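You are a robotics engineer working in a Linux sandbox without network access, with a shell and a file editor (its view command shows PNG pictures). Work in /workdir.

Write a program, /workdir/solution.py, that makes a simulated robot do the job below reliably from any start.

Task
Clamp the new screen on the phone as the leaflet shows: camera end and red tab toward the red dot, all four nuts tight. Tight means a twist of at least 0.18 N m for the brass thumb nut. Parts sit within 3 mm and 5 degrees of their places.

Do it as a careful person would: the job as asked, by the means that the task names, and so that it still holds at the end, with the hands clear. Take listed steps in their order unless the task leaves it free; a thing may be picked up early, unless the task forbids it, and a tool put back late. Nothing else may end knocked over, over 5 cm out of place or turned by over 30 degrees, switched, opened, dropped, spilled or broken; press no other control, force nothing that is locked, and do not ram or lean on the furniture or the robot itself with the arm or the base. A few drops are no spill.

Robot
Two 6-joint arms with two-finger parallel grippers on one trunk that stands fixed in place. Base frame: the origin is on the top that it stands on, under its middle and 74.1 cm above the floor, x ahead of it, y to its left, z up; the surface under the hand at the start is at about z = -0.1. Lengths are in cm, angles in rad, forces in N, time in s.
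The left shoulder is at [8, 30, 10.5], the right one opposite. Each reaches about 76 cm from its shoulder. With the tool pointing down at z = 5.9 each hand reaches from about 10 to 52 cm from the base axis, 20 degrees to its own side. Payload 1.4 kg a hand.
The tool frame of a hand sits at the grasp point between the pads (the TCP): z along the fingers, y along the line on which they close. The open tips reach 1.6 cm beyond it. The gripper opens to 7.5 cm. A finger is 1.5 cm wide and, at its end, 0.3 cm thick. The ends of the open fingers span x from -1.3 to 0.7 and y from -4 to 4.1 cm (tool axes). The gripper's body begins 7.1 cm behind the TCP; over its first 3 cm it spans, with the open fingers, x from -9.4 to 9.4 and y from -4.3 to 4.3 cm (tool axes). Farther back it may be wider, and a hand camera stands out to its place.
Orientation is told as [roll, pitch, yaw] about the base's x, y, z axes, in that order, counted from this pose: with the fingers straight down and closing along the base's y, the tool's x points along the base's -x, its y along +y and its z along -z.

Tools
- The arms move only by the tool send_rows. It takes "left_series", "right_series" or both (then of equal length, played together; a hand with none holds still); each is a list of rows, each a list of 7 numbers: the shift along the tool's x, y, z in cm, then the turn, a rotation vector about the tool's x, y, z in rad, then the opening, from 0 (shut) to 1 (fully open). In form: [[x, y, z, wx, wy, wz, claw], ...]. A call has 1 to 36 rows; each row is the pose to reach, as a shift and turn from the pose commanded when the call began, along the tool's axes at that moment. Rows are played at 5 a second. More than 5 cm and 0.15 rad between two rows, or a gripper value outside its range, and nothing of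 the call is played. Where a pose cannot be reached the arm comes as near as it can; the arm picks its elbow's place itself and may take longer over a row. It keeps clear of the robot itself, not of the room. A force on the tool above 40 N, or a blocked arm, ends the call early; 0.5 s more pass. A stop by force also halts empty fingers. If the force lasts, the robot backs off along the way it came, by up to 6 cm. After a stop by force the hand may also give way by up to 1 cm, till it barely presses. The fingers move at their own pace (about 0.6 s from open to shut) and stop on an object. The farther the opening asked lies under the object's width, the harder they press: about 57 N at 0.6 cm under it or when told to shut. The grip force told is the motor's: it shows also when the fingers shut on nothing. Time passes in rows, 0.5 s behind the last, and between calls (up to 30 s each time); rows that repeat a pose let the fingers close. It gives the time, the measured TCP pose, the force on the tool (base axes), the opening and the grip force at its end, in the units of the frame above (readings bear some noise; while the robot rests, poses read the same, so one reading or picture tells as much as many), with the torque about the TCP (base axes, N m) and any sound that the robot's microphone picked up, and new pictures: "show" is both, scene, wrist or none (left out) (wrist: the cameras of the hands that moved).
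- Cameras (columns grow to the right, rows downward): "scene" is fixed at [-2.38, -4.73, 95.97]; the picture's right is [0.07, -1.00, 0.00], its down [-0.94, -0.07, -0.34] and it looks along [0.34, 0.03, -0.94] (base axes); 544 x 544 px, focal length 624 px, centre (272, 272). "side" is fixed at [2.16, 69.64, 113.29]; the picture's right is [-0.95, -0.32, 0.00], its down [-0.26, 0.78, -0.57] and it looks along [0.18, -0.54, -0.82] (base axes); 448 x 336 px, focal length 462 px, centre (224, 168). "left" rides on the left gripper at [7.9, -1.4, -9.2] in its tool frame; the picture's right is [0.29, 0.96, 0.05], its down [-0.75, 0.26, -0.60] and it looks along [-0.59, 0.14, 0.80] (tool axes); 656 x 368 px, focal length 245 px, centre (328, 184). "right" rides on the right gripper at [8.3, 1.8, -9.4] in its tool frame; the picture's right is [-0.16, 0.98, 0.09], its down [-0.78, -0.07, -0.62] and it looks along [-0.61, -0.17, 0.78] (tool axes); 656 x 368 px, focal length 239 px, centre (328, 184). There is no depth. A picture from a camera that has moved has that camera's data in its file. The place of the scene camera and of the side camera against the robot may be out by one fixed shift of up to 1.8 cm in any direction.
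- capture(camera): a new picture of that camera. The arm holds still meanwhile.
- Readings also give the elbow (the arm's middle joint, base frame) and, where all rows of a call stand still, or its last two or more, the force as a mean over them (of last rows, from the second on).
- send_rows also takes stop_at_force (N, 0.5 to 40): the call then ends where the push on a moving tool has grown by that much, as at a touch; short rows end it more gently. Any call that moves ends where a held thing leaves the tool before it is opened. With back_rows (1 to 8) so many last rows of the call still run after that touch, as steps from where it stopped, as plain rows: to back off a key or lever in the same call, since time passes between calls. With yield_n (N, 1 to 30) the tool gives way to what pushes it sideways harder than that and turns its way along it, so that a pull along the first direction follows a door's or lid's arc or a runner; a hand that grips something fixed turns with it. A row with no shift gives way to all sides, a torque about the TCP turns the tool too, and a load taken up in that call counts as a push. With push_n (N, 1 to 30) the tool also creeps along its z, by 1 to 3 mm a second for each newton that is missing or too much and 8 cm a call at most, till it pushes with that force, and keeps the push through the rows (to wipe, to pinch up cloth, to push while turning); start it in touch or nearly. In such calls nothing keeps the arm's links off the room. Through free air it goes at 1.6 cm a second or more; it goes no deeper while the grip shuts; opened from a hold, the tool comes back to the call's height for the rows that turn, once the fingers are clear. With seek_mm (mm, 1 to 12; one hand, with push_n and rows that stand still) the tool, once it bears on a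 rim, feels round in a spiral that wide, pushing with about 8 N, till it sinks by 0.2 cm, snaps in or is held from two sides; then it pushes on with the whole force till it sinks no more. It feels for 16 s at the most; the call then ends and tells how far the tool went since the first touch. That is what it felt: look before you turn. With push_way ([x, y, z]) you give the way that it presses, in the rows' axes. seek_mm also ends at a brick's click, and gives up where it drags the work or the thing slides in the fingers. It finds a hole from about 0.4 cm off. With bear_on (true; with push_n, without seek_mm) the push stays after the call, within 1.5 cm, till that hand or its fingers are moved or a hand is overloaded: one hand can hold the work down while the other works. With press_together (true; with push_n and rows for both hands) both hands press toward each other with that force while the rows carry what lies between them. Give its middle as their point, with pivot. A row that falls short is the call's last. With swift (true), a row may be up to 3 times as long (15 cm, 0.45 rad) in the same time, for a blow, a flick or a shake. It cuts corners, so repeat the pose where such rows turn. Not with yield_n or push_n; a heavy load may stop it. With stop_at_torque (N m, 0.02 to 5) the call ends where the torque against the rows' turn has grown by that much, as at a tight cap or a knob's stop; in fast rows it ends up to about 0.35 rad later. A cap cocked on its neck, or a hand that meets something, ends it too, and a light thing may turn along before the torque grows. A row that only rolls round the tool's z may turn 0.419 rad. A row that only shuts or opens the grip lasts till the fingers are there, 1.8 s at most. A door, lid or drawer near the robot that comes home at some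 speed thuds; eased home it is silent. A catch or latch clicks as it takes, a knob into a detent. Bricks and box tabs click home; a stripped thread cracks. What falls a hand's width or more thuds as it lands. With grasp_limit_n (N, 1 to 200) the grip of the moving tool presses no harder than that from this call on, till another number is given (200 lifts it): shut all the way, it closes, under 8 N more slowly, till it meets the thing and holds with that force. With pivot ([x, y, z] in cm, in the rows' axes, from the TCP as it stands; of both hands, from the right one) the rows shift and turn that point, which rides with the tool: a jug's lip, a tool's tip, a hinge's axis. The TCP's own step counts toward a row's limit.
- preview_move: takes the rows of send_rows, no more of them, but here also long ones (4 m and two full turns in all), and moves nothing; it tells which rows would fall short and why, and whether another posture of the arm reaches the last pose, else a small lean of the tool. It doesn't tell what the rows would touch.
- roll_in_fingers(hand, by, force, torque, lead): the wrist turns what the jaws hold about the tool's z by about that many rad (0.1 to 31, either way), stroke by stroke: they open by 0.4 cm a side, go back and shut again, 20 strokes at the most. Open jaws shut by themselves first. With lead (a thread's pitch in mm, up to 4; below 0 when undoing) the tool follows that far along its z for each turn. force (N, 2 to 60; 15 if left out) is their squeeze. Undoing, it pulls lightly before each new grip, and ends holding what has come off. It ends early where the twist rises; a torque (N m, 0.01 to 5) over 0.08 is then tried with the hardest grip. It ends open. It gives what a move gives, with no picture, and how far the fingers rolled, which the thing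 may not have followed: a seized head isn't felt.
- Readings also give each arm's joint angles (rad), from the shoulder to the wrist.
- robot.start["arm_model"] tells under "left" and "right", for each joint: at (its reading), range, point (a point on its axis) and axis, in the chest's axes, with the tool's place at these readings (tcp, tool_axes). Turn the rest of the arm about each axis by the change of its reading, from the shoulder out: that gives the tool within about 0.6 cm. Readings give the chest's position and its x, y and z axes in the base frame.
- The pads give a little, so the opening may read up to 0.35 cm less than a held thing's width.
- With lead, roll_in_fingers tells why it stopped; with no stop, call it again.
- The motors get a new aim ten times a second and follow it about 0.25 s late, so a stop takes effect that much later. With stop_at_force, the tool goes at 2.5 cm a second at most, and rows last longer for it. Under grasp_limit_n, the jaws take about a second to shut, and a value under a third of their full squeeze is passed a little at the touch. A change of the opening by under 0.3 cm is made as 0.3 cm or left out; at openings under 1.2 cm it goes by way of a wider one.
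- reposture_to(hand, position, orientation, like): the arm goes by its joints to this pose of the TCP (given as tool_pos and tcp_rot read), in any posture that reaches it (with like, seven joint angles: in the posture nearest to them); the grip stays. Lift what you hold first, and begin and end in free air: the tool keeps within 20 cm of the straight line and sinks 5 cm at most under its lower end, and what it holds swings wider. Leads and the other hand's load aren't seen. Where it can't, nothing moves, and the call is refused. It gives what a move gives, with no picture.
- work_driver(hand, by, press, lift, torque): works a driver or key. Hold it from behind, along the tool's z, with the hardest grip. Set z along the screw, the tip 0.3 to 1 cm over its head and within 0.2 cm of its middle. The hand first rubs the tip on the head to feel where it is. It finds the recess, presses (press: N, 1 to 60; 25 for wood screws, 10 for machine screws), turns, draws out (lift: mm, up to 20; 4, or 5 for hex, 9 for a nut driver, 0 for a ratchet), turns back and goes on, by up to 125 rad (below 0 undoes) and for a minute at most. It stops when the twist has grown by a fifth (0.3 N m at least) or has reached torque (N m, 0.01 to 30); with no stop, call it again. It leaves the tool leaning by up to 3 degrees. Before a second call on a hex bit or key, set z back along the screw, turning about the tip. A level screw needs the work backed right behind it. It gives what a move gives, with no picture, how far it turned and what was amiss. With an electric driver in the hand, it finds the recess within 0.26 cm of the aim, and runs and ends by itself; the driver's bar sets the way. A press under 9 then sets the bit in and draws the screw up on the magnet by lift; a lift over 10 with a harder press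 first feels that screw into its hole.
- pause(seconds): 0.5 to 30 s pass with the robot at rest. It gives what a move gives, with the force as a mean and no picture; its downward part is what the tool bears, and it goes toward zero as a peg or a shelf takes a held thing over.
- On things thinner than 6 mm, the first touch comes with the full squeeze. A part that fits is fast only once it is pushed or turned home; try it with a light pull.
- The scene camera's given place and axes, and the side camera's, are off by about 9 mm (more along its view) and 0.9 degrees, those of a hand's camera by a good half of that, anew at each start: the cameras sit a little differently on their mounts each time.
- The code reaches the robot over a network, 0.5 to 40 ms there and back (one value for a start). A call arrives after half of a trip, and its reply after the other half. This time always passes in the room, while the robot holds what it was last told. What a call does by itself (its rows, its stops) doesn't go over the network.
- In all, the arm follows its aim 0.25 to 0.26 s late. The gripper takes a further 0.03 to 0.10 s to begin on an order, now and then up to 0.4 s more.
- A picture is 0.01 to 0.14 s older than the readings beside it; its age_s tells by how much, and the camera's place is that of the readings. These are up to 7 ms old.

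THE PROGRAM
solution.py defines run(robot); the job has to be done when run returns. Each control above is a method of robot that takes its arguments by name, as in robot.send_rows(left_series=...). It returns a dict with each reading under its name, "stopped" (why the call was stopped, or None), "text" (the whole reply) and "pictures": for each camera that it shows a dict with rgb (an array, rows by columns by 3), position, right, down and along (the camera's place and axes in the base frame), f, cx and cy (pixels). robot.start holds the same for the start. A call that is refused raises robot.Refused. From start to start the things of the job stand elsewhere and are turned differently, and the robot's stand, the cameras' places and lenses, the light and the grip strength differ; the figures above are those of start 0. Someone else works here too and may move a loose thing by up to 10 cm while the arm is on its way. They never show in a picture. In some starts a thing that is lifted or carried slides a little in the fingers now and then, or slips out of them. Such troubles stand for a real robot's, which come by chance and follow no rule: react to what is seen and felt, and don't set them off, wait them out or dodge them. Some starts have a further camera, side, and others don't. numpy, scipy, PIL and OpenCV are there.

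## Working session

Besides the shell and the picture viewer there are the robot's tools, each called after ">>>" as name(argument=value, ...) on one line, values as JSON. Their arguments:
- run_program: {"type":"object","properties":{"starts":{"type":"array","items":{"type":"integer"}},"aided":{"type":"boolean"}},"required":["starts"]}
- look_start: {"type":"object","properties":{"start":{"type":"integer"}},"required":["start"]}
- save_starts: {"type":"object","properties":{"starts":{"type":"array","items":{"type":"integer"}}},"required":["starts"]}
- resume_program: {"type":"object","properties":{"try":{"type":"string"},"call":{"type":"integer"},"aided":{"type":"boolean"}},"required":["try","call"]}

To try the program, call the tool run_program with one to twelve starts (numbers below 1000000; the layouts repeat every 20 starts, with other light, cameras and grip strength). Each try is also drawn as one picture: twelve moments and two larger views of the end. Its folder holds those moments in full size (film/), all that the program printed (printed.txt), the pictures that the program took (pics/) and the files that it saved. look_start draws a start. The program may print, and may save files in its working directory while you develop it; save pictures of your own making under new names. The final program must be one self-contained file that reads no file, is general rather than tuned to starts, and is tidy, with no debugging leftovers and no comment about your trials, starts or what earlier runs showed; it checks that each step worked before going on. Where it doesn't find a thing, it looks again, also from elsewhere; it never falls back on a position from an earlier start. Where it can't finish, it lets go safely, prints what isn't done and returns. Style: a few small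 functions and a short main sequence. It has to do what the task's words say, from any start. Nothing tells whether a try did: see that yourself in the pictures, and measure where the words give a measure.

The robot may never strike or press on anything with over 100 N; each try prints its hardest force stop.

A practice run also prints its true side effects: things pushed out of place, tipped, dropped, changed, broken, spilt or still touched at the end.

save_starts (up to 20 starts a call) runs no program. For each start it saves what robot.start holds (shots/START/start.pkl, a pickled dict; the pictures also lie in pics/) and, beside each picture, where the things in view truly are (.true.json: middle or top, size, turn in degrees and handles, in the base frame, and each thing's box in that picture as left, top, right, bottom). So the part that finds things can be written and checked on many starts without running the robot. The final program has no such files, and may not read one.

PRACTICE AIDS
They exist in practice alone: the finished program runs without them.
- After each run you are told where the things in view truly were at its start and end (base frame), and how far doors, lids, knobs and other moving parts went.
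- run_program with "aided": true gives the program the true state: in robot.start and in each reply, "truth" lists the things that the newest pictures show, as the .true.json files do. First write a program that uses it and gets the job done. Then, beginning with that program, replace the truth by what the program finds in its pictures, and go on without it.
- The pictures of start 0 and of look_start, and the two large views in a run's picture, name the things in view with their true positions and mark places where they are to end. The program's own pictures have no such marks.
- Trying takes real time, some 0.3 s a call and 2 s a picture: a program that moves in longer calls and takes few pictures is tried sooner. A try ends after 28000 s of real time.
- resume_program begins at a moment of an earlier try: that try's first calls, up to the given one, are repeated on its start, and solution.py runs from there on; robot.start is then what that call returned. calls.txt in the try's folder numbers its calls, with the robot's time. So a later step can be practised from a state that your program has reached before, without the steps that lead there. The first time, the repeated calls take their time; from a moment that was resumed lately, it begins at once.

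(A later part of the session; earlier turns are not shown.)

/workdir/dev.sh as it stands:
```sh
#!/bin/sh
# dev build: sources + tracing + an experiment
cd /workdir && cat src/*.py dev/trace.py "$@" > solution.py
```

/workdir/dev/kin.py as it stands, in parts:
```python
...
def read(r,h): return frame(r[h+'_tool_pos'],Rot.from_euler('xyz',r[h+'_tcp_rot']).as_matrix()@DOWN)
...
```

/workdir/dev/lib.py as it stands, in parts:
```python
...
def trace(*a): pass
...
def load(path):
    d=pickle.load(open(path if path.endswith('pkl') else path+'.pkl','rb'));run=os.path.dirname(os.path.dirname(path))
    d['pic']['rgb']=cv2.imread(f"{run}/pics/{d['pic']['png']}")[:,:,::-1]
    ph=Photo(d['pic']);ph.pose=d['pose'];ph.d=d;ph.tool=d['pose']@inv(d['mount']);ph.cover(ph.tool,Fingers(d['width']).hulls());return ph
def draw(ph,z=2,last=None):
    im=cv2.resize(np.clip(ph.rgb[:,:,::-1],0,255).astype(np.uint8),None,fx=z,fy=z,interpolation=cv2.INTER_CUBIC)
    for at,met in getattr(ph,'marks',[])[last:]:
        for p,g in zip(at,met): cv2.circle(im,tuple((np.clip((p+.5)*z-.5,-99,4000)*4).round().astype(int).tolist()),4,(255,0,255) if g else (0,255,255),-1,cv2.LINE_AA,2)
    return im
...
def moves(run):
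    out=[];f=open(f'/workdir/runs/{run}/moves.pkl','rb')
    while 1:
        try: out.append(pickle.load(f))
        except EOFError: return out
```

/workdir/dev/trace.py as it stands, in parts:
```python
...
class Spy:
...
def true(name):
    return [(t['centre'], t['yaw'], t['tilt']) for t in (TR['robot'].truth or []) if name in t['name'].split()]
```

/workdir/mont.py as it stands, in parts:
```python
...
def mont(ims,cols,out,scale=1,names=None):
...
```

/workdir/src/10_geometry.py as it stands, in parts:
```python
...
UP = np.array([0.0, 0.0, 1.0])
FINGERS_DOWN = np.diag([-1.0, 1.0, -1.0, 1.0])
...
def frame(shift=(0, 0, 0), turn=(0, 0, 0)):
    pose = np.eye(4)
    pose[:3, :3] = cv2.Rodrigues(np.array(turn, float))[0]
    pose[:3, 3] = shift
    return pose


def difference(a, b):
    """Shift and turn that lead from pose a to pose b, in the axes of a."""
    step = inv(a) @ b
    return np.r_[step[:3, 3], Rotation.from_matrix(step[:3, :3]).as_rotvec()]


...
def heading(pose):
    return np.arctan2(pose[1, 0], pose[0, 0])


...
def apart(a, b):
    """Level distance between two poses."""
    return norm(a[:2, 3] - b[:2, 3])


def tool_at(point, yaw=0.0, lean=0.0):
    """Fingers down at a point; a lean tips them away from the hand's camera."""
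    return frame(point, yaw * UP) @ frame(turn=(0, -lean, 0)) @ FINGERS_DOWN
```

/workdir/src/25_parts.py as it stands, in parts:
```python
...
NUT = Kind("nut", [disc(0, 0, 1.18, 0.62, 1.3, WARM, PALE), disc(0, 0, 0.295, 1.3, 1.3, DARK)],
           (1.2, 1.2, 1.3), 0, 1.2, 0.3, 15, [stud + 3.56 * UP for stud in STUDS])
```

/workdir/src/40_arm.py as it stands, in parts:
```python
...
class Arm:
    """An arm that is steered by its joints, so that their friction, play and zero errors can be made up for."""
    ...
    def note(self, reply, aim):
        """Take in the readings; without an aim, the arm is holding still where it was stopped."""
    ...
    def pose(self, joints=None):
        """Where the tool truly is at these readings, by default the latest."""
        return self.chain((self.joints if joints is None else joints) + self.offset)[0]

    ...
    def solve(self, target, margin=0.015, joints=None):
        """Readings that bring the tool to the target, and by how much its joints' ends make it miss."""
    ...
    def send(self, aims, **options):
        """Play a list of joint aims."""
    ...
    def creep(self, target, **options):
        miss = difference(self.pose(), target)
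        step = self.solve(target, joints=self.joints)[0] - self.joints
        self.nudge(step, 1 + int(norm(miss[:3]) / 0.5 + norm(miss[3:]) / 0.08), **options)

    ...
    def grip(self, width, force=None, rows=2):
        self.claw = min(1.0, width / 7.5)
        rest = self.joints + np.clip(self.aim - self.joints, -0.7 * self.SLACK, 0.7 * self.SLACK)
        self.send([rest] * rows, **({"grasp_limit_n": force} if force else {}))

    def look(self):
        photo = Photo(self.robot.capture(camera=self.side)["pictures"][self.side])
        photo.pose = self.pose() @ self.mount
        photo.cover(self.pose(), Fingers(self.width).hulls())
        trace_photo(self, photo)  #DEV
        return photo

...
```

>>> run_program(starts=[8,11,0], aided=true)

```text
start 8: the program ran to its end; ended at 278 s after 257 calls; force stops 0; side effects: sp plate is still touched; picture: runs/017_start8/film.png
truly, at the start (base frame, cm): press base middle [30.7, -4.3, 2.6], turned 94.0 degrees; screenless phone middle [27.1, 13.4, 1.6], turned -179.0 degrees; red-tabbed screen middle [28.3, 23.0, 1.4], turned -164.0 degrees; orange press pad middle [42.7, 19.4, 0.3], turned -85.0 degrees; press plate middle [43.7, 3.0, 1.3], turned -85.0 degrees; white stop sleeve middle [30.7, -28.7, 1.0], turned -103.0 degrees; white stop sleeve middle [10.6, 1.1, 1.0], turned -141.0 degrees; white stop sleeve middle [18.6, -13.8, 1.0], turned 56.0 degrees; white stop sleeve middle [29.9, -18.9, 1.0], turned -158.0 degrees; brass thumb nut middle [48.2, -25.2, 0.4], turned -89.0 degrees; brass thumb nut middle [13.0, -37.0, 0.4], turned 31.0 degrees; brass thumb nut middle [33.0, -39.1, 0.4], turned 7.0 degrees; brass thumb nut middle [31.8, -23.1, 0.4], turned -96.0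 degrees; green button middle [37.2, 33.7, 0.3], turned -33.0 degrees; torch block middle [37.7, 39.2, 0.6], turned -152.0 degrees; charge gauge middle [26.2, 37.7, 1.2], turned -84.0 degrees
truly, at the end (base frame, cm): press base middle [27.8, -3.9, 2.6], turned 111.0 degrees; screenless phone middle [27.1, 13.4, 1.6], turned -179.0 degrees; red-tabbed screen middle [28.3, 23.0, 1.4], turned -164.0 degrees; orange press pad middle [42.7, 19.4, 0.3], turned -85.0 degrees; press plate middle [31.1, -5.2, 6.8], turned -86.0 degrees; white stop sleeve middle [33.6, -6.8, 2.4], turned 27.0 degrees; white stop sleeve middle [21.9, -1.1, 2.4], turned -68.0 degrees; white stop sleeve middle [30.2, 2.1, 2.4], turned -50.0 degrees; white stop sleeve middle [25.5, -9.9, 2.4], turned -40.0 degrees; brass thumb nut middle [48.2, -25.2, 0.4], turned -89.0 degrees; brass thumb nut middle [13.0, -37.0, 0.4], turned 31.0 degrees; brass thumb nut middle [33.0, -39.1, 0.4], turned 7.0 degrees; brass thumb nut middle [31.8, -23.1, 0.4], turned -96.0 degrees; screen press leaflet middle [62.2, -1.4, 12.6], turned -84.0 degrees; green button middle [37.2, 33.7, 0.3], turned -33.0 degrees; charge gauge middle [26.2, 37.7, 1.2], turned -84.0 degrees
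blocked

start 11: the program ran to its end; ended at 582 s after 457 calls; force stops 0; side effects: none; picture: runs/017_start11/film.png
truly, at the start (base frame, cm): press base middle [23.0, -10.5, 2.2], turned -12.0 degrees; screenless phone middle [30.4, 11.1, 1.0], turned 167.0 degrees; red-tabbed screen middle [32.5, 18.7, 0.8], turned 173.0 degrees; orange press pad middle [48.0, 14.4, -0.3], turned -95.0 degrees; press plate middle [44.3, -5.9, 0.8], turned 84.0 degrees; white stop sleeve middle [39.4, -19.7, 0.5], turned 82.0 degrees; white stop sleeve middle [3.7, -15.4, 0.5], turned 46.0 degrees; white stop sleeve middle [36.2, -26.9, 0.5], turned -46.0 degrees; white stop sleeve middle [16.7, 4.9, 0.5], turned 141.0 degrees; brass thumb nut middle [36.4, -22.8, -0.2], turned -82.0 degrees; brass thumb nut middle [30.1, -26.3, -0.2], turned -172.0 degrees; brass thumb nut middle [31.2, -37.2, -0.2], turned 167.0 degrees; brass thumb nut middle [24.6, -27.7, -0.2], turned -152.0 degrees; charge gauge middle [34.8, 34.8, 0.6], turned -96.0 degrees; green button middle [48.2, 32.1, -0.4], turned -98.0 degrees; red fuse middle [35.4, 40.7, 0.6], turned -96.0 degrees
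truly, at the end (base frame, cm): press base middle [23.0, -10.5, 2.2], turned -12.0 degrees; screenless phone middle [30.4, 11.1, 1.0], turned 167.0 degrees; red-tabbed screen middle [32.5, 18.7, 0.8], turned 173.0 degrees; orange press pad middle [48.0, 14.4, -0.3], turned -95.0 degrees; press plate middle [23.0, -10.6, 5.0], turned -13.0 degrees; white stop sleeve middle [18.9, -4.7, 2.0], turned -151.0 degrees; white stop sleeve middle [27.1, -16.4, 2.0], turned 1.0 degrees; white stop sleeve middle [29.3, -6.9, 2.0], turned 49.0 degrees; white stop sleeve middle [16.8, -14.1, 2.0], turned -156.0 degrees; brass thumb nut middle [6.7, -14.0, 0.3], turned -12.0 degrees; brass thumb nut middle [30.1, -26.3, -0.2], turned -172.0 degrees; brass thumb nut middle [31.2, -37.2, -0.2], turned 167.0 degrees; brass thumb nut middle [24.6, -27.7, -0.2], turned -152.0 degrees; charge gauge middle [34.8, 34.8, 0.6], turned -96.0 degrees; green button middle [48.2, 32.1, -0.4], turned -98.0 degrees; red fuse middle [35.4, 40.7, 0.6], turned -96.0 degrees

start 0: the program ran to its end; ended at 480 s after 397 calls; force stops 0; side effects: the hand isn't clear of sp base; picture: runs/017_start0/film.png
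truly, at the start (base frame, cm): press base middle [24.8, 5.1, 2.5], turned -131.0 degrees; screenless phone middle [24.7, 23.9, 1.7], turned -179.0 degrees; red-tabbed screen middle [22.8, 32.3, 1.5], turned -166.0 degrees; orange press pad middle [42.3, 21.8, 0.3], turned -59.0 degrees; press plate middle [43.1, 4.3, 1.3], turned -94.0 degrees; white stop sleeve middle [19.5, -18.3, 1.1], turned 99.0 degrees; white stop sleeve middle [36.3, -24.1, 1.1], turned 125.0 degrees; white stop sleeve middle [27.9, -14.1, 1.1], turned -25.0 degrees; white stop sleeve middle [49.7, -13.3, 1.1], turned 177.0 degrees; brass thumb nut middle [36.5, -11.2, 0.5], turned 141.0 degrees; brass thumb nut middle [44.7, -13.9, 0.5], turned 37.0 degrees; brass thumb nut middle [61.8, -15.3, 0.5], turned 41.0 degrees; brass thumb nut middle [44.7, -9.6, 0.5], turned 28.0 degrees; screen press leaflet middle [60.7, 11.3, 12.9], turned -77.0 degrees; lamp lens middle [35.3, 64.7, 0.4], turned -79.0 degrees
truly, at the end (base frame, cm): press base middle [24.8, 5.1, 2.5], turned -131.0 degrees; screenless phone middle [24.7, 23.9, 1.7], turned -179.0 degrees; red-tabbed screen middle [22.8, 32.3, 1.5], turned -166.0 degrees; orange press pad middle [42.3, 21.8, 0.3], turned -59.0 degrees; press plate middle [24.7, 5.1, 5.0], turned -131.0 degrees; white stop sleeve middle [24.6, 11.3, 2.4], turned 134.0 degrees; white stop sleeve middle [25.0, -1.2, 2.3], turned -108.0 degrees; white stop sleeve middle [31.1, 5.8, 2.3], turned 65.0 degrees; white stop sleeve middle [18.6, 4.3, 2.3], turned -122.0 degrees; brass thumb nut middle [25.0, -1.2, 5.1], turned -91.0 degrees; brass thumb nut middle [44.7, -13.9, 0.5], turned 37.0 degrees; brass thumb nut middle [61.8, -15.3, 0.5], turned 41.0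 degrees; brass thumb nut middle [44.7, -9.6, 0.5], turned 28.0 degrees; screen press leaflet middle [60.7, 11.3, 12.9], turned -77.0 degrees
the right arm was stopped (stopped in row 5 (right hand): the held thing left the tool; the commanded pose is now the measured one)
```

```bash
cd /workdir && for d in $(ls -d runs/017_*); do echo $d; grep -E 'LOWER' $d/trace.txt | cut -c1-100;  sed -n '/== plate/,/== nut/p' $d/trace.txt | grep -vE '  mv|trim|survey' | cut -c1-170 | head -30; done
```

```text
runs/017_start0
[42 49s] LOWER 0.893 [  0.05   1.28 -15.7   -1.41   0.4    2.81]
[42 49s] LOWER release on ledge
[77 84s] LOWER 0.903 [ -0.44   0.17 -15.67  -5.53  -4.6    1.92]
[79 86s] LOWER wiggle 0.88 [  0.2    0.17 -15.89 -14.8  -13.75  -2.68]
[81 88s] LOWER wiggle 0.064 [ -0.1    0.14 -24.06   8.07   8.8   -1.98]
[112 118s] LOWER 1.07 [ -0.39  -1.68 -13.99   0.58  -5.5   -1.71]
[112 118s] LOWER release on ledge
[150 155s] LOWER 1.013 [ -1.05   0.71 -14.59   3.14  -5.64   0.72]
[152 157s] LOWER wiggle 1.023 [ -1.09   0.53 -14.51   1.91  -7.05   1.45]
[153 158s] LOWER wiggle 0.015 [  0.1   -0.01 -24.56  -5.12   9.13  -0.48]
[190 205s] LOWER 0.272 [  0.34  -0.66 -12.93   2.1   -1.17  -3.64]
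[156 161s] ===== plate
[160 170s] base 0.679 535
[162 173s] base 0.772 581
[164 179s] base 0.682 545
[164 179s] [ 12.36 -12.39  14.76  -2.64  -9.61  22.93 -27.89   6.82  12.79  41.89 -11.03  20.97] [24.36  4.85  1.29 -2.3 ] 0.926
[166 182s] plate 0.916 253 [ 0.58 -0.5   0.4  -0.    0.01 -0.02]
[168 183s] plate 0.955 258 [ 0.08 -0.07  0.05 -0.    0.   -0.  ]
[169 185s] down [-0.04  0.12 -0.32 -0.01  0.    0.01]
[170 187s] width 1.26 1.297
[172 188s] held 0.763 193 [ 0.02 -0.03 -0.04  0.    0.    0.  ] [ 0.08  0.02  0.29  0.01 -0.   -0.  ]
[174 191s] held 0.723 186 [ 0.23 -0.01 -0.06] [-0.06  0.01  2.51]
[174 191s] off [ -3.47  -2.71  25.36 -25.33   4.98  18.97]
[176 193s] held 0.755 189 [ 0.27  0.01 -0.11] [-0.06  0.02  2.5 ]
[176 193s] off [-1.    1.75 18.56  8.38 -9.55  8.85]
[185 201s] DIP [  0.14  -0.77  -4.11 -13.66  -2.    -6.93] [-0.11 -0.39  4.11]
[186 201s] true [([24.8, 5.1, 2.5], -131.0, 0)] [([24.8, 5.1, 5.9], -131.0, 1)]
[190 205s] LOWER 0.272 [  0.34  -0.66 -12.93   2.1   -1.17  -3.64]
[193 207s] true [([24.8, 5.1, 2.5], -131.0, 0)] [([24.9, 5.1, 5.0], -131.0, 0)]
[194 213s] ===== nut
runs/017_start11
[37 42s] LOWER 3.185 [ 0.89  0.7   1.93 -3.9  -0.56 -2.66]
[55 56s] LOWER 0.057 [  0.92  -0.07 -29.35   4.27   2.61   2.01]
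[90 94s] LOWER -0.112 [  0.13   1.03 -31.06  -2.08  -1.55  -0.99]
[125 128s] LOWER -0.204 [ -0.45   0.46 -31.87   2.98  -2.8   -0.84]
[156 157s] LOWER 0.008 [ -0.28  -0.18 -29.77   1.82   4.75   3.97]
[184 187s] LOWER 0.008 [ -0.84  -0.75 -17.61  -4.91  -0.27  -3.41]
[159 160s] ===== plate
[161 163s] plate 0.957 181 [ 0.09  0.43  0.3  -0.    0.01 -0.01]
[163 165s] plate 0.954 196 [ 0.    0.1  -0.01  0.    0.   -0.  ]
[164 166s] down [ 0.04  0.02 -0.17  0.01 -0.01 -0.01]
[165 168s] width 1.46 1.481
[167 169s] held 0.881 150 [ 0.06 -0.03 -0.01 -0.   -0.   -0.01] [-0.02  0.01  0.17 -0.01 -0.   -0.  ]
[169 174s] held 0.902 152 [ 0.08 -0.01  0.03] [0.03 0.01 2.79]
[169 174s] off [  5.26  -2.9   27.39 -21.62  -8.74  17.84]
[171 175s] held 0.884 150 [ 0.08 -0.    0.03] [0.03 0.01 2.79]
[171 175s] off [  2.61   0.15  21.82   9.45 -16.45  -7.99]
[180 184s] DIP [-0.55  0.04 -5.48 -8.81 12.09 -0.12] [0.19 0.26 5.49]
[181 184s] true [([23.0, -10.5, 2.2], -12.0, 0)] [([23.1, -10.6, 6.3], -12.0, 1)]
[184 187s] LOWER 0.008 [ -0.84  -0.75 -17.61  -4.91  -0.27  -3.41]
[187 189s] true [([23.0, -10.5, 2.2], -12.0, 0)] [([23.1, -10.6, 5.0], -12.0, 0)]
[187 189s] ===== nut
runs/017_start8
[41 46s] LOWER 0.015 [ -1.2    0.37 -25.56   1.24   3.59  -0.89]
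[81 88s] LOWER -0.197 [ -0.33   0.75 -27.71   4.65   3.29   3.76]
[116 125s] LOWER 0.09 [ -0.86   1.57 -24.9   -1.99  -0.56   1.43]
[149 158s] LOWER 1.005 [ -1.42   0.58 -15.69  -0.65  -3.43  -4.52]
[149 158s] LOWER release on ledge
[185 207s] LOWER 1.918 [ 10.24  57.36   3.37  59.36 -55.85 -31.08]
[203 228s] LOWER 1.901 [ 13.83  56.53   3.2   55.83 -58.21 -34.48]
[221 248s] LOWER 1.91 [ 13.62  53.18   3.31  52.26 -64.45  -7.16]
[238 263s] LOWER 1.838 [ 9.95  2.37  2.36 14.5  -7.34  0.23]
[255 277s] LOWER 1.832 [ 9.9   3.86  2.3   9.87 -9.18 -3.03]
[152 160s] ===== plate
[156 168s] base 0.725 571
[158 172s] base 0.719 536
[160 178s] base 0.649 496
[160 178s] [45.68 -5.94 10.71 -8.77 50.36 -8.51  0.36  4.58  7.79 49.04 37.71 21.57] [29.7  -4.68  1.28  1.63] 0.949
[162 180s] plate 0.964 191 [ 0.82 -0.83  0.2   0.01  0.01 -0.01]
[164 182s] plate 0.948 188 [-0.08 -0.15  0.04 -0.    0.   -0.  ]
[165 184s] down [-0.22  0.34 -0.37 -0.01 -0.01  0.01]
[166 186s] width 1.29 1.341
[168 187s] held 0.842 160 [ 0.04 -0.25 -0.05 -0.    0.    0.01] [ 0.28  0.01  0.31  0.01 -0.01 -0.  ]
[170 190s] held 0.85 166 [0.03 0.03 0.06] [-0.28  0.01  2.53]
[170 190s] off [ 12.03  56.81  26.72 191.25 -49.98 -82.29]
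[172 194s] held 0.831 162 [0.01 0.02 0.06] [-0.28  0.01  2.53]
[172 194s] off [ 12.32  57.29  24.86 192.61 -46.59 -84.  ]
[181 203s] DIP [ 12.5   56.93   9.41 194.62 -50.59 -86.65] [-11.37  52.19  -9.08]
[182 203s] true [([27.8, -3.9, 2.6], 111.0, 0)] [([36.0, -4.7, 7.4], -91.0, 10)]
[185 207s] LOWER 1.918 [ 10.24  57.36   3.37  59.36 -55.85 -31.08]
[186 207s] true [([27.8, -3.9, 2.6], 111.0, 0)] [([36.5, -4.6, 6.9], -88.0, 5)]
[188 210s] held 0.827 163 [-0.01 -0.09  0.04] [-0.28  0.    2.53]
[188 210s] off [ 13.78  57.17  23.45 170.33 -65.14 -69.92]
[190 214s] held 0.866 164 [ 0.03 -0.09  0.02] [-0.28  0.    2.53]
[190 214s] off [ 14.64  57.69  23.46 187.3  -67.79 -74.37]
[199 223s] DIP [ 16.06  56.49   7.51 186.66 -64.16 -86.58] [-14.5   52.02  -6.95]
[200 223s] true [([27.8, -3.9, 2.6], 111.0, 0)] [([36.0, -4.9, 7.2], -91.0, 10)]
[203 228s] LOWER 1.901 [ 13.83  56.53   3.2   55.83 -58.21 -34.48]
[204 228s] true [([27.8, -3.9, 2.6], 111.0, 0)] [([36.4, -4.8, 6.9], -88.0, 5)]
[206 231s] held 0.849 164 [ 0.03 -0.11  0.04] [-0.28 -0.    2.53]
[206 231s] off [ 16.11  56.7   23.48 174.32 -72.75 -70.02]
[208 235s] held 0.884 167 [ 0.02 -0.12  0.02] [-0.28 -0.    2.53]
[208 235s] off [ 16.74  57.41  23.14 188.04 -73.79 -74.26]
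```

```bash
cd /workdir && for d in runs/017_start0 runs/017_start11; do echo $d; sed -n '/== nut/,$p' $d/trace.txt | grep -vE '  mv|trim|survey' | sed -E 's/\[\(\[2[34]\.[0-9], -?[0-9.]+, 2.[0-9]\], -?[0-9.]+, 0\)\]//' | cut -c1-150 | head -$([ $d = runs/017_start0 ] && echo 80 || echo 24); done
```

```text
runs/017_start0
[194 213s] ===== nut
[197 215s] nut 0.871 63 [-1.01 -0.63 -0.03 -0.    0.   -0.  ]
[199 217s] nut 0.707 52 [ 0.01 -0.07 -0.04 -0.    0.   -0.  ]
[206 224s] BENCH -0.202
[207 224s] at bench 0.679 [-1.82  0.85 -0.    0.   -0.    0.  ]
[209 226s] down [-0.58  1.02 -0.85 -0.95 -0.55  1.54]
[210 228s] width 2.07 2.223
[213 229s] held 0.723 31 [-0.62  0.03 -0.  ] [-0.11  0.    1.61]
[215 234s] held 0.549 26 [-0.4   0.07 -0.  ] [-0.15  0.01  1.61]
[215 234s] base 0.896 352
[215 234s] off [ 0.02  0.97 17.93 14.18  6.03 -0.04]
[217 235s] held 0.584 27 [-0.37  0.02 -0.  ] [-0.15  0.    1.61]
[217 235s] base 0.911 344
[217 235s] off [  0.62   0.45   7.67  -0.5  -11.08  -0.  ]
[222 240s] DIP [  0.34   0.57  -1.79  -5.03  -9.31 -34.25] [-0.52  0.51  1.79]
[223 240s] true  [([25.0, -1.2, 5.6], -113.0, 0)]
[226 245s] TURN 0 [-0.64 -2.24 14.83]  [([25.0, -1.2, 5.6], 172.0, 0)] [-0.9, -4.3, -0.4] [-0.1, 0.11, 0.15] -0.037 2.07
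[228 249s] TURN 0 [-1.82  0.16 13.84]  [([25.0, -1.2, 5.6], 63.0, 0)] [1.8, 2.7, 1.0] [0.1, -0.25, 0.09] 1.726 2.07
[232 258s] SHUT [ 1.51 -0.49 13.88]  [([25.0, -1.2, 5.6], 63.0, 0)] [2.1, 0.9, -0.6] [0.08, -0.04, 0.06] -1.782 2.18
[234 263s] TURN 1 [-0.6  -2.56 13.13]  [([25.0, -1.2, 5.5], -45.0, 0)] [-2.3, -1.8, -0.7] [-0.03, 0.06, 0.07] -0.04 2.18
[236 267s] TURN 1 [-1.19 -0.2  11.74]  [([25.0, -1.2, 5.5], -155.0, 0)] [1.2, 2.7, 1.3] [0.01, -0.11, 0.1] 1.724 2.18
[240 276s] SHUT [ 2.71 -0.81 12.45]  [([25.0, -1.2, 5.5], -156.0, 0)] [1.1, 2.1, 0.9] [0.02, 0.02, 0.02] -1.782 2.24
[242 281s] TURN 2 [-1.45 -3.55 11.55]  [([25.0, -1.2, 5.5], 97.0, 0)] [-2.8, -5.4, 0.2] [-0.05, 0.01, 0.08] -0.041 2.24
[244 285s] TURN 2 [-2.03  1.19 10.43]  [([25.0, -1.2, 5.5], -11.0, 0)] [2.0, 3.5, 0.2] [0.09, -0.18, 0.09] 1.727 2.24
[248 295s] SHUT [ 2.62 -0.67 10.87]  [([25.0, -1.2, 5.5], -12.0, 0)] [1.1, 2.0, -0.3] [0.09, 0.0, 0.03] -1.788 2.24
[250 299s] TURN 3 [-1.28 -3.54 10.44]  [([25.0, -1.2, 5.4], -118.0, 0)] [-3.1, -4.0, -0.9] [-0.07, 0.04, 0.08] -0.043 2.24
[252 304s] TURN 3 [-1.55  0.4   9.17]  [([25.0, -1.2, 5.4], 133.0, 0)] [1.8, 3.1, 0.5] [0.06, -0.13, 0.09] 1.727 2.24
[256 313s] SHUT [ 2.55 -0.26 10.9 ]  [([25.0, -1.2, 5.4], 132.0, 0)] [1.9, 1.9, 0.7] [0.04, 0.04, 0.03] -1.783 2.21
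[258 317s] TURN 4 [-0.5  -2.38  9.83]  [([25.0, -1.2, 5.4], 37.0, 0)] [-1.7, -2.7, -0.6] [-0.08, 0.1, 0.09] -0.047 2.11
[260 322s] TURN 4 [-1.41  0.42  9.12]  [([25.0, -1.2, 5.4], -71.0, 0)] [2.9, 2.8, -0.3] [0.12, -0.15, 0.12] 1.718 2.11
[264 331s] SHUT [ 2.57 -1.03 12.62]  [([25.0, -1.2, 5.4], -71.0, 0)] [1.3, 3.0, -0.3] [0.06, -0.02, -0.01] -1.786 2.18
[266 335s] TURN 5 [-0.92 -2.74 11.64]  [([25.0, -1.2, 5.3], -180.0, 0)] [-0.9, -2.6, -0.2] [-0.04, 0.02, 0.05] -0.042 2.18
[268 340s] TURN 5 [-1.56  0.39 10.46]  [([25.0, -1.2, 5.3], 70.0, 0)] [2.2, 3.3, -0.4] [0.03, -0.14, 0.07] 1.727 2.18
[272 349s] SHUT [ 3.15 -1.03 11.58]  [([25.0, -1.2, 5.3], 70.0, 0)] [1.5, 0.8, -0.5] [0.13, 0.0, 0.05] -1.784 2.24
[274 351s] TURN 6 [ 3.27 -2.59 11.34]  [([25.0, -1.2, 5.3], 49.0, 0)] [-0.2, -5.5, -0.3] [0.04, 0.05, 0.08] -1.417 2.24
[276 352s] TURN 6 [ 1.82 -3.18 11.27]  [([25.0, -1.2, 5.3], 26.0, 0)] [-1.0, -3.9, 0.9] [-0.11, 0.07, 0.08] -1.034 2.24
[278 354s] TURN 6 [ 0.94 -3.75 11.08]  [([25.0, -1.2, 5.3], 3.0, 0)] [-1.9, -4.0, 0.1] [-0.06, 0.03, 0.06] -0.671 2.24
[280 356s] TURN 6 [-0.48 -4.14 10.99]  [([25.0, -1.2, 5.3], -20.0, 0)] [-2.9, -4.9, 0.3] [-0.02, 0.06, 0.08] -0.307 2.24
[282 357s] TURN 6 [-1.41 -3.62 10.78]  [([25.0, -1.2, 5.3], -43.0, 0)] [-1.5, -3.8, 0.2] [0.03, 0.0, 0.1] 0.049 2.24
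[284 359s] TURN 6 [-2.48 -2.74 10.72]  [([25.0, -1.2, 5.3], -65.0, 0)] [1.6, 2.1, 0.0] [0.06, -0.03, 0.07] 0.406 2.24
[286 360s] TURN 6 [-2.95 -1.6  10.46]  [([25.0, -1.2, 5.3], -88.0, 0)] [1.6, 4.4, 0.8] [0.05, -0.11, 0.07] 0.767 2.24
[288 362s] TURN 6 [-2.92 -0.78  9.79]  [([25.0, -1.2, 5.2], -111.0, 0)] [3.3, 4.4, 0.9] [0.06, -0.04, 0.1] 1.14 2.24
[290 363s] TURN 6 [-2.47  0.46  9.52]  [([25.0, -1.2, 5.2], -134.0, 0)] [1.7, 4.1, 0.4] [0.1, -0.11, 0.06] 1.529 2.24
[294 372s] SHUT [ 3.17 -0.77 12.12]  [([25.0, -1.2, 5.2], -134.0, 0)] [0.7, 1.7, 0.1] [-0.05, -0.02, -0.02] -1.778 2.18
[296 374s] TURN 7 [ 2.4  -2.37 11.68]  [([25.0, -1.2, 5.2], -149.0, 0)] [-0.6, -4.7, -0.8] [-0.02, 0.09, 0.11] -1.413 2.11
[298 375s] TURN 7 [ 2.46 -3.95 11.77]  [([25.0, -1.2, 5.2], -171.0, 0)] [-1.1, -4.4, 0.0] [-0.14, 0.07, 0.07] -1.04 2.11
[300 377s] TURN 7 [ 0.83 -4.5  11.61]  [([25.0, -1.2, 5.2], 166.0, 0)] [-1.2, -4.4, 0.4] [-0.09, 0.12, 0.07] -0.672 2.11
[302 378s] TURN 7 [-0.77 -4.67 11.48]  [([25.0, -1.2, 5.2], 143.0, 0)] [-1.9, -3.9, -0.3] [-0.07, 0.13, 0.09] -0.307 2.11
[304 380s] TURN 7 [-1.84 -4.3  11.24]  [([25.0, -1.2, 5.2], 121.0, 0)] [-2.1, -2.7, 0.3] [0.04, 0.01, 0.04] 0.045 2.11
[306 382s] TURN 7 [-3.16 -3.5  10.97]  [([25.0, -1.2, 5.2], 98.0, 0)] [2.8, 4.2, 0.8] [0.06, 0.02, 0.11] 0.401 2.11
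[308 383s] TURN 7 [-3.86 -2.14 10.51]  [([25.0, -1.2, 5.2], 75.0, 0)] [3.3, 3.8, 0.8] [0.03, 0.11, 0.06] 0.768 2.11
[310 384s] TURN 7 [-3.82 -0.44 10.09]  [([25.0, -1.2, 5.2], 52.0, 0)] [1.5, 3.0, 0.9] [0.15, -0.1, 0.08] 1.14 2.11
[312 386s] TURN 7 [-3.18  0.76  9.85]  [([25.0, -1.2, 5.2], 30.0, 0)] [2.1, 4.3, 0.6] [0.08, -0.01, 0.07] 1.529 2.11
[316 395s] SHUT [ 2.21 -0.85 12.76]  [([25.0, -1.2, 5.2], 29.0, 0)] [-0.1, 1.0, -0.4] [0.08, -0.04, 0.02] -1.78 2.24
[318 397s] TURN 8 [ 2.59 -1.89 12.75]  [([25.0, -1.2, 5.2], 8.0, 0)] [-0.1, -2.7, 0.3] [-0.13, 0.08, 0.11] -1.419 2.24
[320 398s] TURN 8 [ 1.67 -2.84 12.6 ]  [([25.0, -1.2, 5.2], -14.0, 0)] [-0.8, -3.5, -0.1] [-0.1, 0.07, 0.09] -1.037 2.24
[322 400s] TURN 8 [ 0.49 -3.3  12.36]  [([25.0, -1.2, 5.2], -37.0, 0)] [-1.0, -4.5, 0.4] [-0.06, 0.13, 0.05] -0.664 2.24
[324 401s] TURN 8 [-0.28 -3.45 12.25]  [([25.0, -1.2, 5.2], -60.0, 0)] [-1.5, -4.3, 0.9] [-0.08, -0.02, 0.07] -0.305 2.24
[326 403s] TURN 8 [-1.17 -3.1  11.89]  [([25.0, -1.2, 5.2], -83.0, 0)] [-1.3, -2.0, -0.1] [0.03, -0.02, 0.06] 0.048 2.24
[328 404s] TURN 8 [-2.17 -2.45 11.67]  [([25.0, -1.2, 5.2], -105.0, 0)] [3.1, 4.2, 2.7] [0.07, 0.05, 0.09] 0.404 2.24
[330 406s] TURN 8 [-2.51 -1.76 11.28]  [([25.0, -1.2, 5.2], -128.0, 0)] [1.5, 3.9, 0.8] [0.15, -0.04, 0.09] 0.761 2.24
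[332 408s] TURN 8 [-2.78 -0.9  10.78]  [([25.0, -1.2, 5.1], -151.0, 0)] [2.6, 3.1, 1.6] [0.14, -0.03, 0.08] 1.136 2.24
[334 409s] TURN 8 [-2.13  0.03 10.4 ]  [([25.0, -1.2, 5.1], -174.0, 0)] [2.0, 4.6, 0.4] [0.05, -0.04, 0.09] 1.529 2.24
[338 418s] SHUT [ 3.09 -1.12 12.85]  [([25.0, -1.2, 5.1], -174.0, 0)] [0.8, 1.2, -0.1] [-0.05, 0.02, 0.0] -1.787 2.11
[340 420s] TURN 9 [ 1.92 -1.59 12.67]  [([25.0, -1.2, 5.1], 167.0, 0)] [-0.4, -4.2, 0.0] [-0.07, 0.09, 0.05] -1.417 2.11
[342 421s] TURN 9 [ 2.29 -3.62 12.72]  [([25.0, -1.2, 5.1], 144.0, 0)] [-1.6, -3.9, -0.2] [-0.16, 0.07, 0.05] -1.039 2.11
[344 423s] TURN 9 [ 0.62 -3.83 12.6 ]  [([25.0, -1.2, 5.1], 121.0, 0)] [-1.9, -4.7, -0.6] [-0.14, 0.09, 0.07] -0.669 2.11
[346 424s] TURN 9 [-0.47 -3.8  12.03]  [([25.0, -1.2, 5.1], 98.0, 0)] [-1.7, -6.7, 0.1] [0.14, -0.07, 0.04] -0.307 2.11
[348 426s] TURN 9 [-1.52 -3.54 11.87]  [([25.0, -1.2, 5.1], 76.0, 0)] [-1.6, -2.9, -0.1] [0.11, 0.04, 0.05] 0.051 2.11
[350 427s] TURN 9 [-2.36 -3.05 11.76]  [([25.0, -1.2, 5.1], 53.0, 0)] [2.5, 3.5, 0.4] [0.14, -0.08, 0.11] 0.398 2.11
[352 429s] TURN 9 [-2.89 -2.07 11.48]  [([25.0, -1.2, 5.1], 30.0, 0)] [4.0, 3.6, 1.2] [0.14, 0.08, 0.05] 0.767 2.11
[354 430s] TURN 9 [-3.25 -0.8  11.03]  [([25.0, -1.2, 5.1], 7.0, 0)] [2.3, 5.1, 0.9] [0.13, -0.09, 0.11] 1.139 2.11
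[356 432s] TURN 9 [-2.5   0.15 10.84]  [([25.0, -1.2, 5.1], -15.0, 0)] [3.7, 2.8, 0.1] [0.21, -0.06, 0.1] 1.523 2.11
[360 441s] SHUT [ 4.76 -1.53 11.53]  [([25.0, -1.2, 5.1], -15.0, 0)] [1.6, 1.7, -0.5] [-0.01, 0.03, 0.0] -1.782 2.28
[362 442s] TURN 10 [ 3.35 -2.81 11.6 ]  [([25.0, -1.2, 5.1], -36.0, 0)] [0.2, -4.5, 0.1] [-0.07, 0.07, 0.07] -1.422 2.28
[364 444s] TURN 10 [ 2.67 -4.3  11.51]  [([25.0, -1.2, 5.1], -58.0, 0)] [-1.6, -4.4, -0.5] [-0.09, 0.02, 0.09] -1.041 2.28
[366 446s] TURN 10 [ 0.62 -3.09 11.7 ]  [([25.0, -1.2, 5.1], -68.0, 0)] [-1.2, -4.5, 0.1] [-0.03, 0.05, 0.07] -0.663 2.18
[368 447s] TURN 10 [-0.68 -4.1  11.25]  [([25.0, -1.2, 5.1], -79.0, 0)] [-2.9, -5.3, 0.1] [0.05, -0.04, 0.23] -0.324 2.14
[370 449s] TURN 10 [-1.27 -3.28 11.13]  [([25.0, -1.2, 5.1], -80.0, 0)] [-2.7, -3.4, 0.9] [0.01, 0.04, 0.12] 0.035 2.24
[372 451s] TURN 10 [ 1.57 -0.3  11.08]  [([25.0, -1.2, 5.1], -80.0, 0)] [3.6, 3.5, 0.6] [0.13, 0.03, 0.19] 0.386 2.11
runs/017_start11
[187 189s] ===== nut
[190 192s] nut 0.802 60 [-0.75  0.09  0.01  0.   -0.   -0.  ]
[192 194s] nut 0.695 53 [ 0.01  0.1  -0.04  0.    0.   -0.  ]
[198 201s] BENCH -0.164
[199 201s] at bench 0.589 [-0.51  0.15  0.   -0.   -0.    0.  ]
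[201 203s] down [ 1.08  0.18 -1.04 -1.63 -0.76 -0.73]
[202 204s] width 2.54 2.539
[205 206s] held 0.605 28 [-0.    0.35 -0.  ] [0.07 0.03 1.59]
[207 211s] held 0.573 28 [-0.44 -0.22 -0.  ] [0.02 0.01 1.59]
[207 211s] base 0.828 220
[207 211s] off [ 1.2   2.85 20.09 18.67  5.58 -0.05]
[209 213s] held 0.543 26 [-0.4  -0.14 -0.  ] [0.03 0.02 1.59]
[209 213s] base 0.814 208
[209 213s] off [  2.57  -1.83  15.32 -34.56 -30.64  -0.53]
[215 220s] DIP [  1.16   0.05  -2.24  -0.78  -2.52 -67.46] [-1.1  -0.21  2.24]
[216 220s] true  [([16.8, -14.2, 5.7], 18.0, 5)]
[219 224s] TURN 0 [-1.1  -0.46 15.42]  [([16.8, -14.1, 5.7], -56.0, 5)] [-0.9, -1.4, 1.5] [0.02, 0.0, 0.05] -0.01 2.4
[221 228s] TURN 0 [-0.07  1.93 16.92]  [([17.0, -14.0, 6.0], -165.0, 6)] [1.2, 2.3, 1.3] [0.01, 0.01, 0.04] 1.659 2.4
[226 242s] SHUT [ 0.02  2.13 17.36]  [([6.7, -14.0, 0.3], -12.0, 90)] [-0.8, 1.5, -0.3] [0.01, -0.04, 0.01] -1.651 1.5
[228 247s] TURN 1 [ 0.16 -2.25 17.71]  [([6.7, -14.0, 0.3], -12.0, 90)] [-0.4, -1.8, 4.7] [0.06, 0.06, 0.04] -0.007 0.03
[230 251s] TURN 1 [ 1.24  0.67 16.43]  [([6.7, -14.0, 0.3], -12.0, 90)] [2.7, 1.7, 1.7] [-0.01, -0.06, 0.04] 1.662 0.03
[235 266s] SHUT [ 2.36  1.97 16.43]  [([6.7, -14.0, 0.3], -12.0, 90)] [1.6, 0.9, 0.4] [0.03, -0.04, -0.03] -1.656 1.25
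[237 270s] TURN 2 [-3.52 -4.31 14.94]  [([6.7, -14.0, 0.3], -12.0, 90)] [-1.1, -1.4, -0.1] [0.01, 0.05, 0.11] -0.014 0.58
[239 274s] TURN 2 [-2.13  0.27 13.94]  [([6.7, -14.0, 0.3], -12.0, 90)] [1.3, 0.9, -0.5] [0.02, -0.02, 0.05] 1.659 0.56
```

```bash
cd /workdir && tail -12 runs/017_start0/trace.txt | grep -v '  mv' | cut -c1-200; awk -F'[][ ]' '$2>=201 && $2<=222' runs/017_start11/trace.txt | grep -E '  mv|trim' | cut -c1-130; python3 - <<'E'
exec(open('/workdir/dev/lib.py').read())
ims=[]
for r,n in (('11',199),('11',203),('11',205),('11',209),('11',216),('11',221),('0',217),('0',232),('0',372)):
    ph=load(f'runs/017_start{r}/dbg/{n:04d}_r');ph.rgb=255*(ph.rgb/255)**.7;ims.append(draw(ph,3)[250:600,760:1240])
mont(ims,3,'v/a.png')
E
```

```text
[386 468s] TURN 11 [ 0.43 -1.17 11.18] [([24.8, 5.1, 2.5], -131.0, 0)] [([25.0, -1.2, 5.1], -90.0, 0)] [-2.9, -4.0, -0.1] [-0.07, -0.02, 0.1] -1.041 2.18
[388 470s] TURN 11 [ 0.17  0.61 11.2 ] [([24.8, 5.1, 2.5], -131.0, 0)] [([25.0, -1.2, 5.1], -90.0, 0)] [-1.8, -3.0, 0.2] [-0.04, 0.07, 0.28] -0.68 2.18
[390 472s] TURN 11 [ 0.17 -1.05 10.97] [([24.8, 5.1, 2.5], -131.0, 0)] [([25.0, -1.2, 5.1], -91.0, 0)] [-2.8, -6.0, -0.1] [0.09, 0.01, 0.07] -0.308 2.18
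[392 473s] TURN 11 [ 0.98 -0.12 10.81] [([24.8, 5.1, 2.5], -131.0, 0)] [([25.0, -1.2, 5.1], -91.0, 0)] [0.5, -0.1, 1.0] [0.06, -0.02, 0.27] 0.03 2.21
[394 475s] TURN 11 [ 4.59  1.19 10.77] [([24.8, 5.1, 2.5], -131.0, 0)] [([25.0, -1.2, 5.1], -91.0, 0)] [4.3, 4.4, 0.7] [0.05, 0.02, 0.07] 0.401 2.14
[396 476s] TURN 11 [ 6.68  0.04 10.16] [([24.8, 5.1, 2.5], -131.0, 0)] [([25.0, -1.2, 5.1], -91.0, 0)] [4.5, 3.2, 1.4] [0.03, 0.01, 0.23] 0.743 2.14
[201 203s]   mv r [ 35.87 -22.6    0.62] lag [ -7  26 -12  25 -16 -11] F [-4.2, -0.2, 1.1] w 4.06 0.1 
[202 204s]   mv r [ 35.86 -22.67   0.61] lag [ -6  12  -6   6 -12  -6] F [-1.6, -0.5, 0.3] w 2.54 21.7 
[204 206s]   mv r [ 35.63 -22.75   3.02] lag [  1 -28 -20  18   0   1] F [0.0, -0.4, -2.7] w 2.54 21.3 
[206 211s]   mv r [ 16.24 -14.05   8.2 ] lag [  5   8  12 -17  13 -16] F [0.0, -0.2, 0.9] w 2.5 23.3 
[208 213s]   mv r [ 16.55 -13.83   7.75] lag [ -6 -11  13 -17  18  -9] F [-0.6, 3.2, 0.6] w 2.5 22.7 
[209 213s]     trim [ 0.   46.91  0.    0.    7.4  22.8 ]
[210 214s]   mv r [ 16.66 -13.76   7.79] lag [ -3 -11  13 -10  23  22] F [0.2, 3.0, 1.1] w 2.5 22.4 
[210 214s]     trim [-0.   46.01  0.    0.    7.16 54.08]
[211 215s]   mv r [ 16.66 -13.94   7.82] lag [ -4 -12  14 -11  20  24] F [0.2, 1.0, 0.9] w 2.5 23.0 
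[211 215s]     trim [ 0.   46.76  0.    0.   -1.35 12.65]
[212 216s]   mv r [ 16.67 -13.99   7.85] lag [ -6 -12  14 -11  14  18] F [1.3, 1.2, 0.9] w 2.5 22.8 
[212 216s]     trim [-0.   47.77  0.    0.   -4.4   0.68]
[213 217s]   mv r [ 16.65 -14.     7.81] lag [ -2 -11  13 -10  -8  18] F [-0.7, 1.6, 0.9] w 2.5 22.8 
[213 217s]     trim [-0.   45.84  0.    0.   -3.51 -1.48]
[214 218s]   mv r [ 16.61 -13.99   7.81] lag [ -4 -12  13 -10 -14  15] F [0.3, 1.2, 0.1] w 2.5 23.0 
[214 218s]     trim [-0.   46.21  0.    0.   -1.52 -2.58]
[215 220s]   mv r [ 16.5  -13.99   6.8 ] lag [-2 26 12 -3 -5 16] F [-0.8, -1.8, 5.0] w 2.4 23.3 
[217 221s]   mv r [ 16.51 -13.98   6.8 ] lag [-2 33 13 -4 -6 15] F [-1.4, -1.3, 7.2] w 2.4 24.0 
[218 224s]   mv r [ 16.41 -14.05   6.75] lag [-9 12 -4 -4  5 25] F [-0.9, -1.4, 1.5] w 2.4 22.8 
[220 228s]   mv r [ 16.51 -13.81   6.9 ] lag [  0 -16  17  11   6  25] F [1.2, 2.3, 1.3] w 2.4 24.0 
[222 230s]   mv r [ 16.48 -13.77   6.95] lag [ -3 -10   8  10   5   1] F [1.0, 0.9, 0.6] w 3.6 0.1 
```

View /workdir/v/a.png

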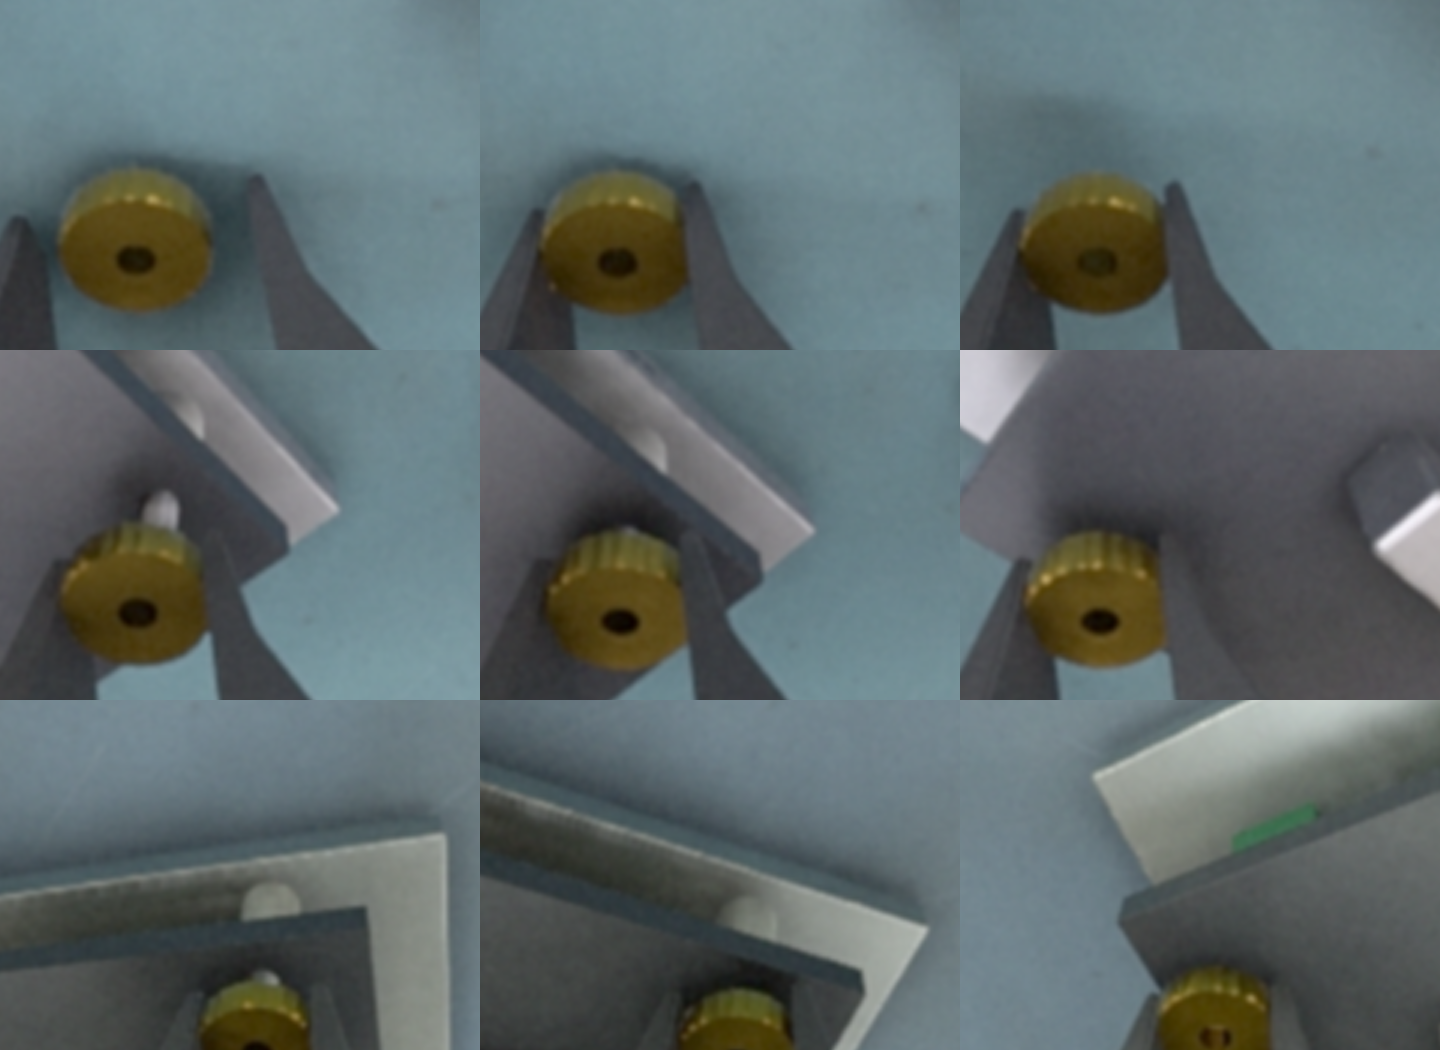

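```bash
cd /workdir && sed -n '358,362p' runs/017_start0/calls.txt | cut -c1-120; sed -n '214,218p' runs/017_start11/calls.txt | cut -c1-120; cat > dev/res.py <<'E'
MM=np.array([10,10,10,1e3,1e3,1e3])
def restore(robot,run,call,side='right'):
    import glob
    robot=Spy(robot);rep=robot.start;robot.start=pickle.load(open(f"/workdir/shots/{run.split('start')[1]}/start.pkl",'rb'))
    arm=Arm(robot,side);f=open(f'/workdir/runs/{run}/moves.pkl','rb')
    while (m:=pickle.load(f))[0]<=call:
        if m[1]==side: aim=m[2]
    d=pickle.load(open([p for p in sorted(glob.glob(f'/workdir/runs/{run}/dbg/*_{side[0]}.pkl')) if int(os.path.basename(p)[:4])<=call][-1],'rb'))
    arm.mount,arm.offset,arm.claw=d['mount'],d['offset'],0;arm.note(rep,aim)
    return arm,frame(d['state'][12:15],d['state'][15]*UP),d['state'][16]
def teller(arm,C):
    def tell(tag):
        arm.look();r=arm.reply;trace(tag,difference(C,arm.pose())[:3]*10,round(np.degrees(heading(arm.pose())),1),true('base')[0][:2],min(true('nut'),key=lambda t:norm(t[0]-C[:3,3])),r['right_ft_force'],r['right_torque'][2],((arm.aim-arm.joints)[[1,5]]*1e3).round(),arm.width,r['right_grasp_force'],r.get('sound',''),'CRACK' if 'crack' in r['text'] else '')
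    return tell
E
cat > dev/e11.py <<'E'
def run(robot):
    arm,B,s=restore(robot,'017_start0',360)
    C=min((B@frame(p*s) for p in NUT.seats),key=lambda Q:apart(Q,arm.pose()));tell=teller(arm,C)
    arm.grip(0,45,5);y=heading(arm.pose()@FINGERS_DOWN);z=arm.pose()[2,3];tell('go')
    for i in range(22):
        y-=.4 if i<2 else .08
        arm.creep(tool_at([*C[:2,3],z],y)) if i<2 else arm.send([arm.aim+arm.solve(tool_at([*C[:2,3],z],y),joints=arm.joints)[0]-arm.solve(tool_at([*C[:2,3],z],y+.08),joints=arm.joints)[0]]*3)
        tell('T')
        if arm.reply['right_torque'][2]>1.2: break
E
./dev.sh dev/res.py dev/e11.py
```

```text
358 439.3 s send_rows
359 440.8 s send_rows
360 440.8 s capture
361 442.3 s send_rows
362 442.3 s capture
214 217.5 s send_rows
215 219.7 s send_rows
216 219.7 s capture
217 220.7 s send_rows
218 224.0 s send_rows
```

>>> resume_program(try="017_start0", call=360, aided=true)

```text
start 0: the program ran to its end; ended at 469 s after 46 calls; force stops 0; side effects: sp nut is still touched; picture: runs/018_start0/film.png
truly, at the start (base frame, cm): press base middle [24.8, 5.1, 2.5], turned -131.0 degrees; screenless phone middle [24.7, 23.9, 1.7], turned -179.0 degrees; red-tabbed screen middle [22.8, 32.3, 1.5], turned -166.0 degrees; orange press pad middle [42.3, 21.8, 0.3], turned -59.0 degrees; press plate middle [43.1, 4.3, 1.3], turned -94.0 degrees; white stop sleeve middle [19.5, -18.3, 1.1], turned 99.0 degrees; white stop sleeve middle [36.3, -24.1, 1.1], turned 125.0 degrees; white stop sleeve middle [27.9, -14.1, 1.1], turned -25.0 degrees; white stop sleeve middle [49.7, -13.3, 1.1], turned 177.0 degrees; brass thumb nut middle [36.5, -11.2, 0.5], turned 141.0 degrees; brass thumb nut middle [44.7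, -13.9, 0.5], turned 37.0 degrees; brass thumb nut middle [61.8, -15.3, 0.5], turned 41.0 degrees; brass thumb nut middle [44.7, -9.6, 0.5], turned 28.0 degrees; screen press leaflet middle [60.7, 11.3, 12.9], turned -77.0 degrees; lamp lens middle [35.3, 64.7, 0.4], turned -79.0 degrees
truly, at the end (base frame, cm): press base middle [24.8, 5.1, 2.5], turned -131.0 degrees; screenless phone middle [24.7, 23.9, 1.7], turned -179.0 degrees; red-tabbed screen middle [22.8, 32.3, 1.5], turned -166.0 degrees; orange press pad middle [42.3, 21.8, 0.3], turned -59.0 degrees; press plate middle [24.7, 5.1, 5.0], turned -131.0 degrees; white stop sleeve middle [24.7, 11.3, 2.3], turned 134.0 degrees; white stop sleeve middle [25.0, -1.2, 2.3], turned -108.0 degrees; white stop sleeve middle [31.1, 5.8, 2.3], turned 64.0 degrees; white stop sleeve middle [18.6, 4.3, 2.3], turned -122.0 degrees; brass thumb nut middle [25.0, -1.2, 5.1], turned -108.0 degrees; brass thumb nut middle [44.7, -13.9, 0.5], turned 37.0 degrees; brass thumb nut middle [61.8, -15.3, 0.5], turned 41.0 degrees; brass thumb nut middle [44.7, -9.6, 0.5], turned 28.0 degrees; screen press leaflet middle [60.7, 11.3, 12.9], turned -77.0 degrees; lamp lens middle [35.3, 64.7, 0.4], turned -79.0 degrees
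```

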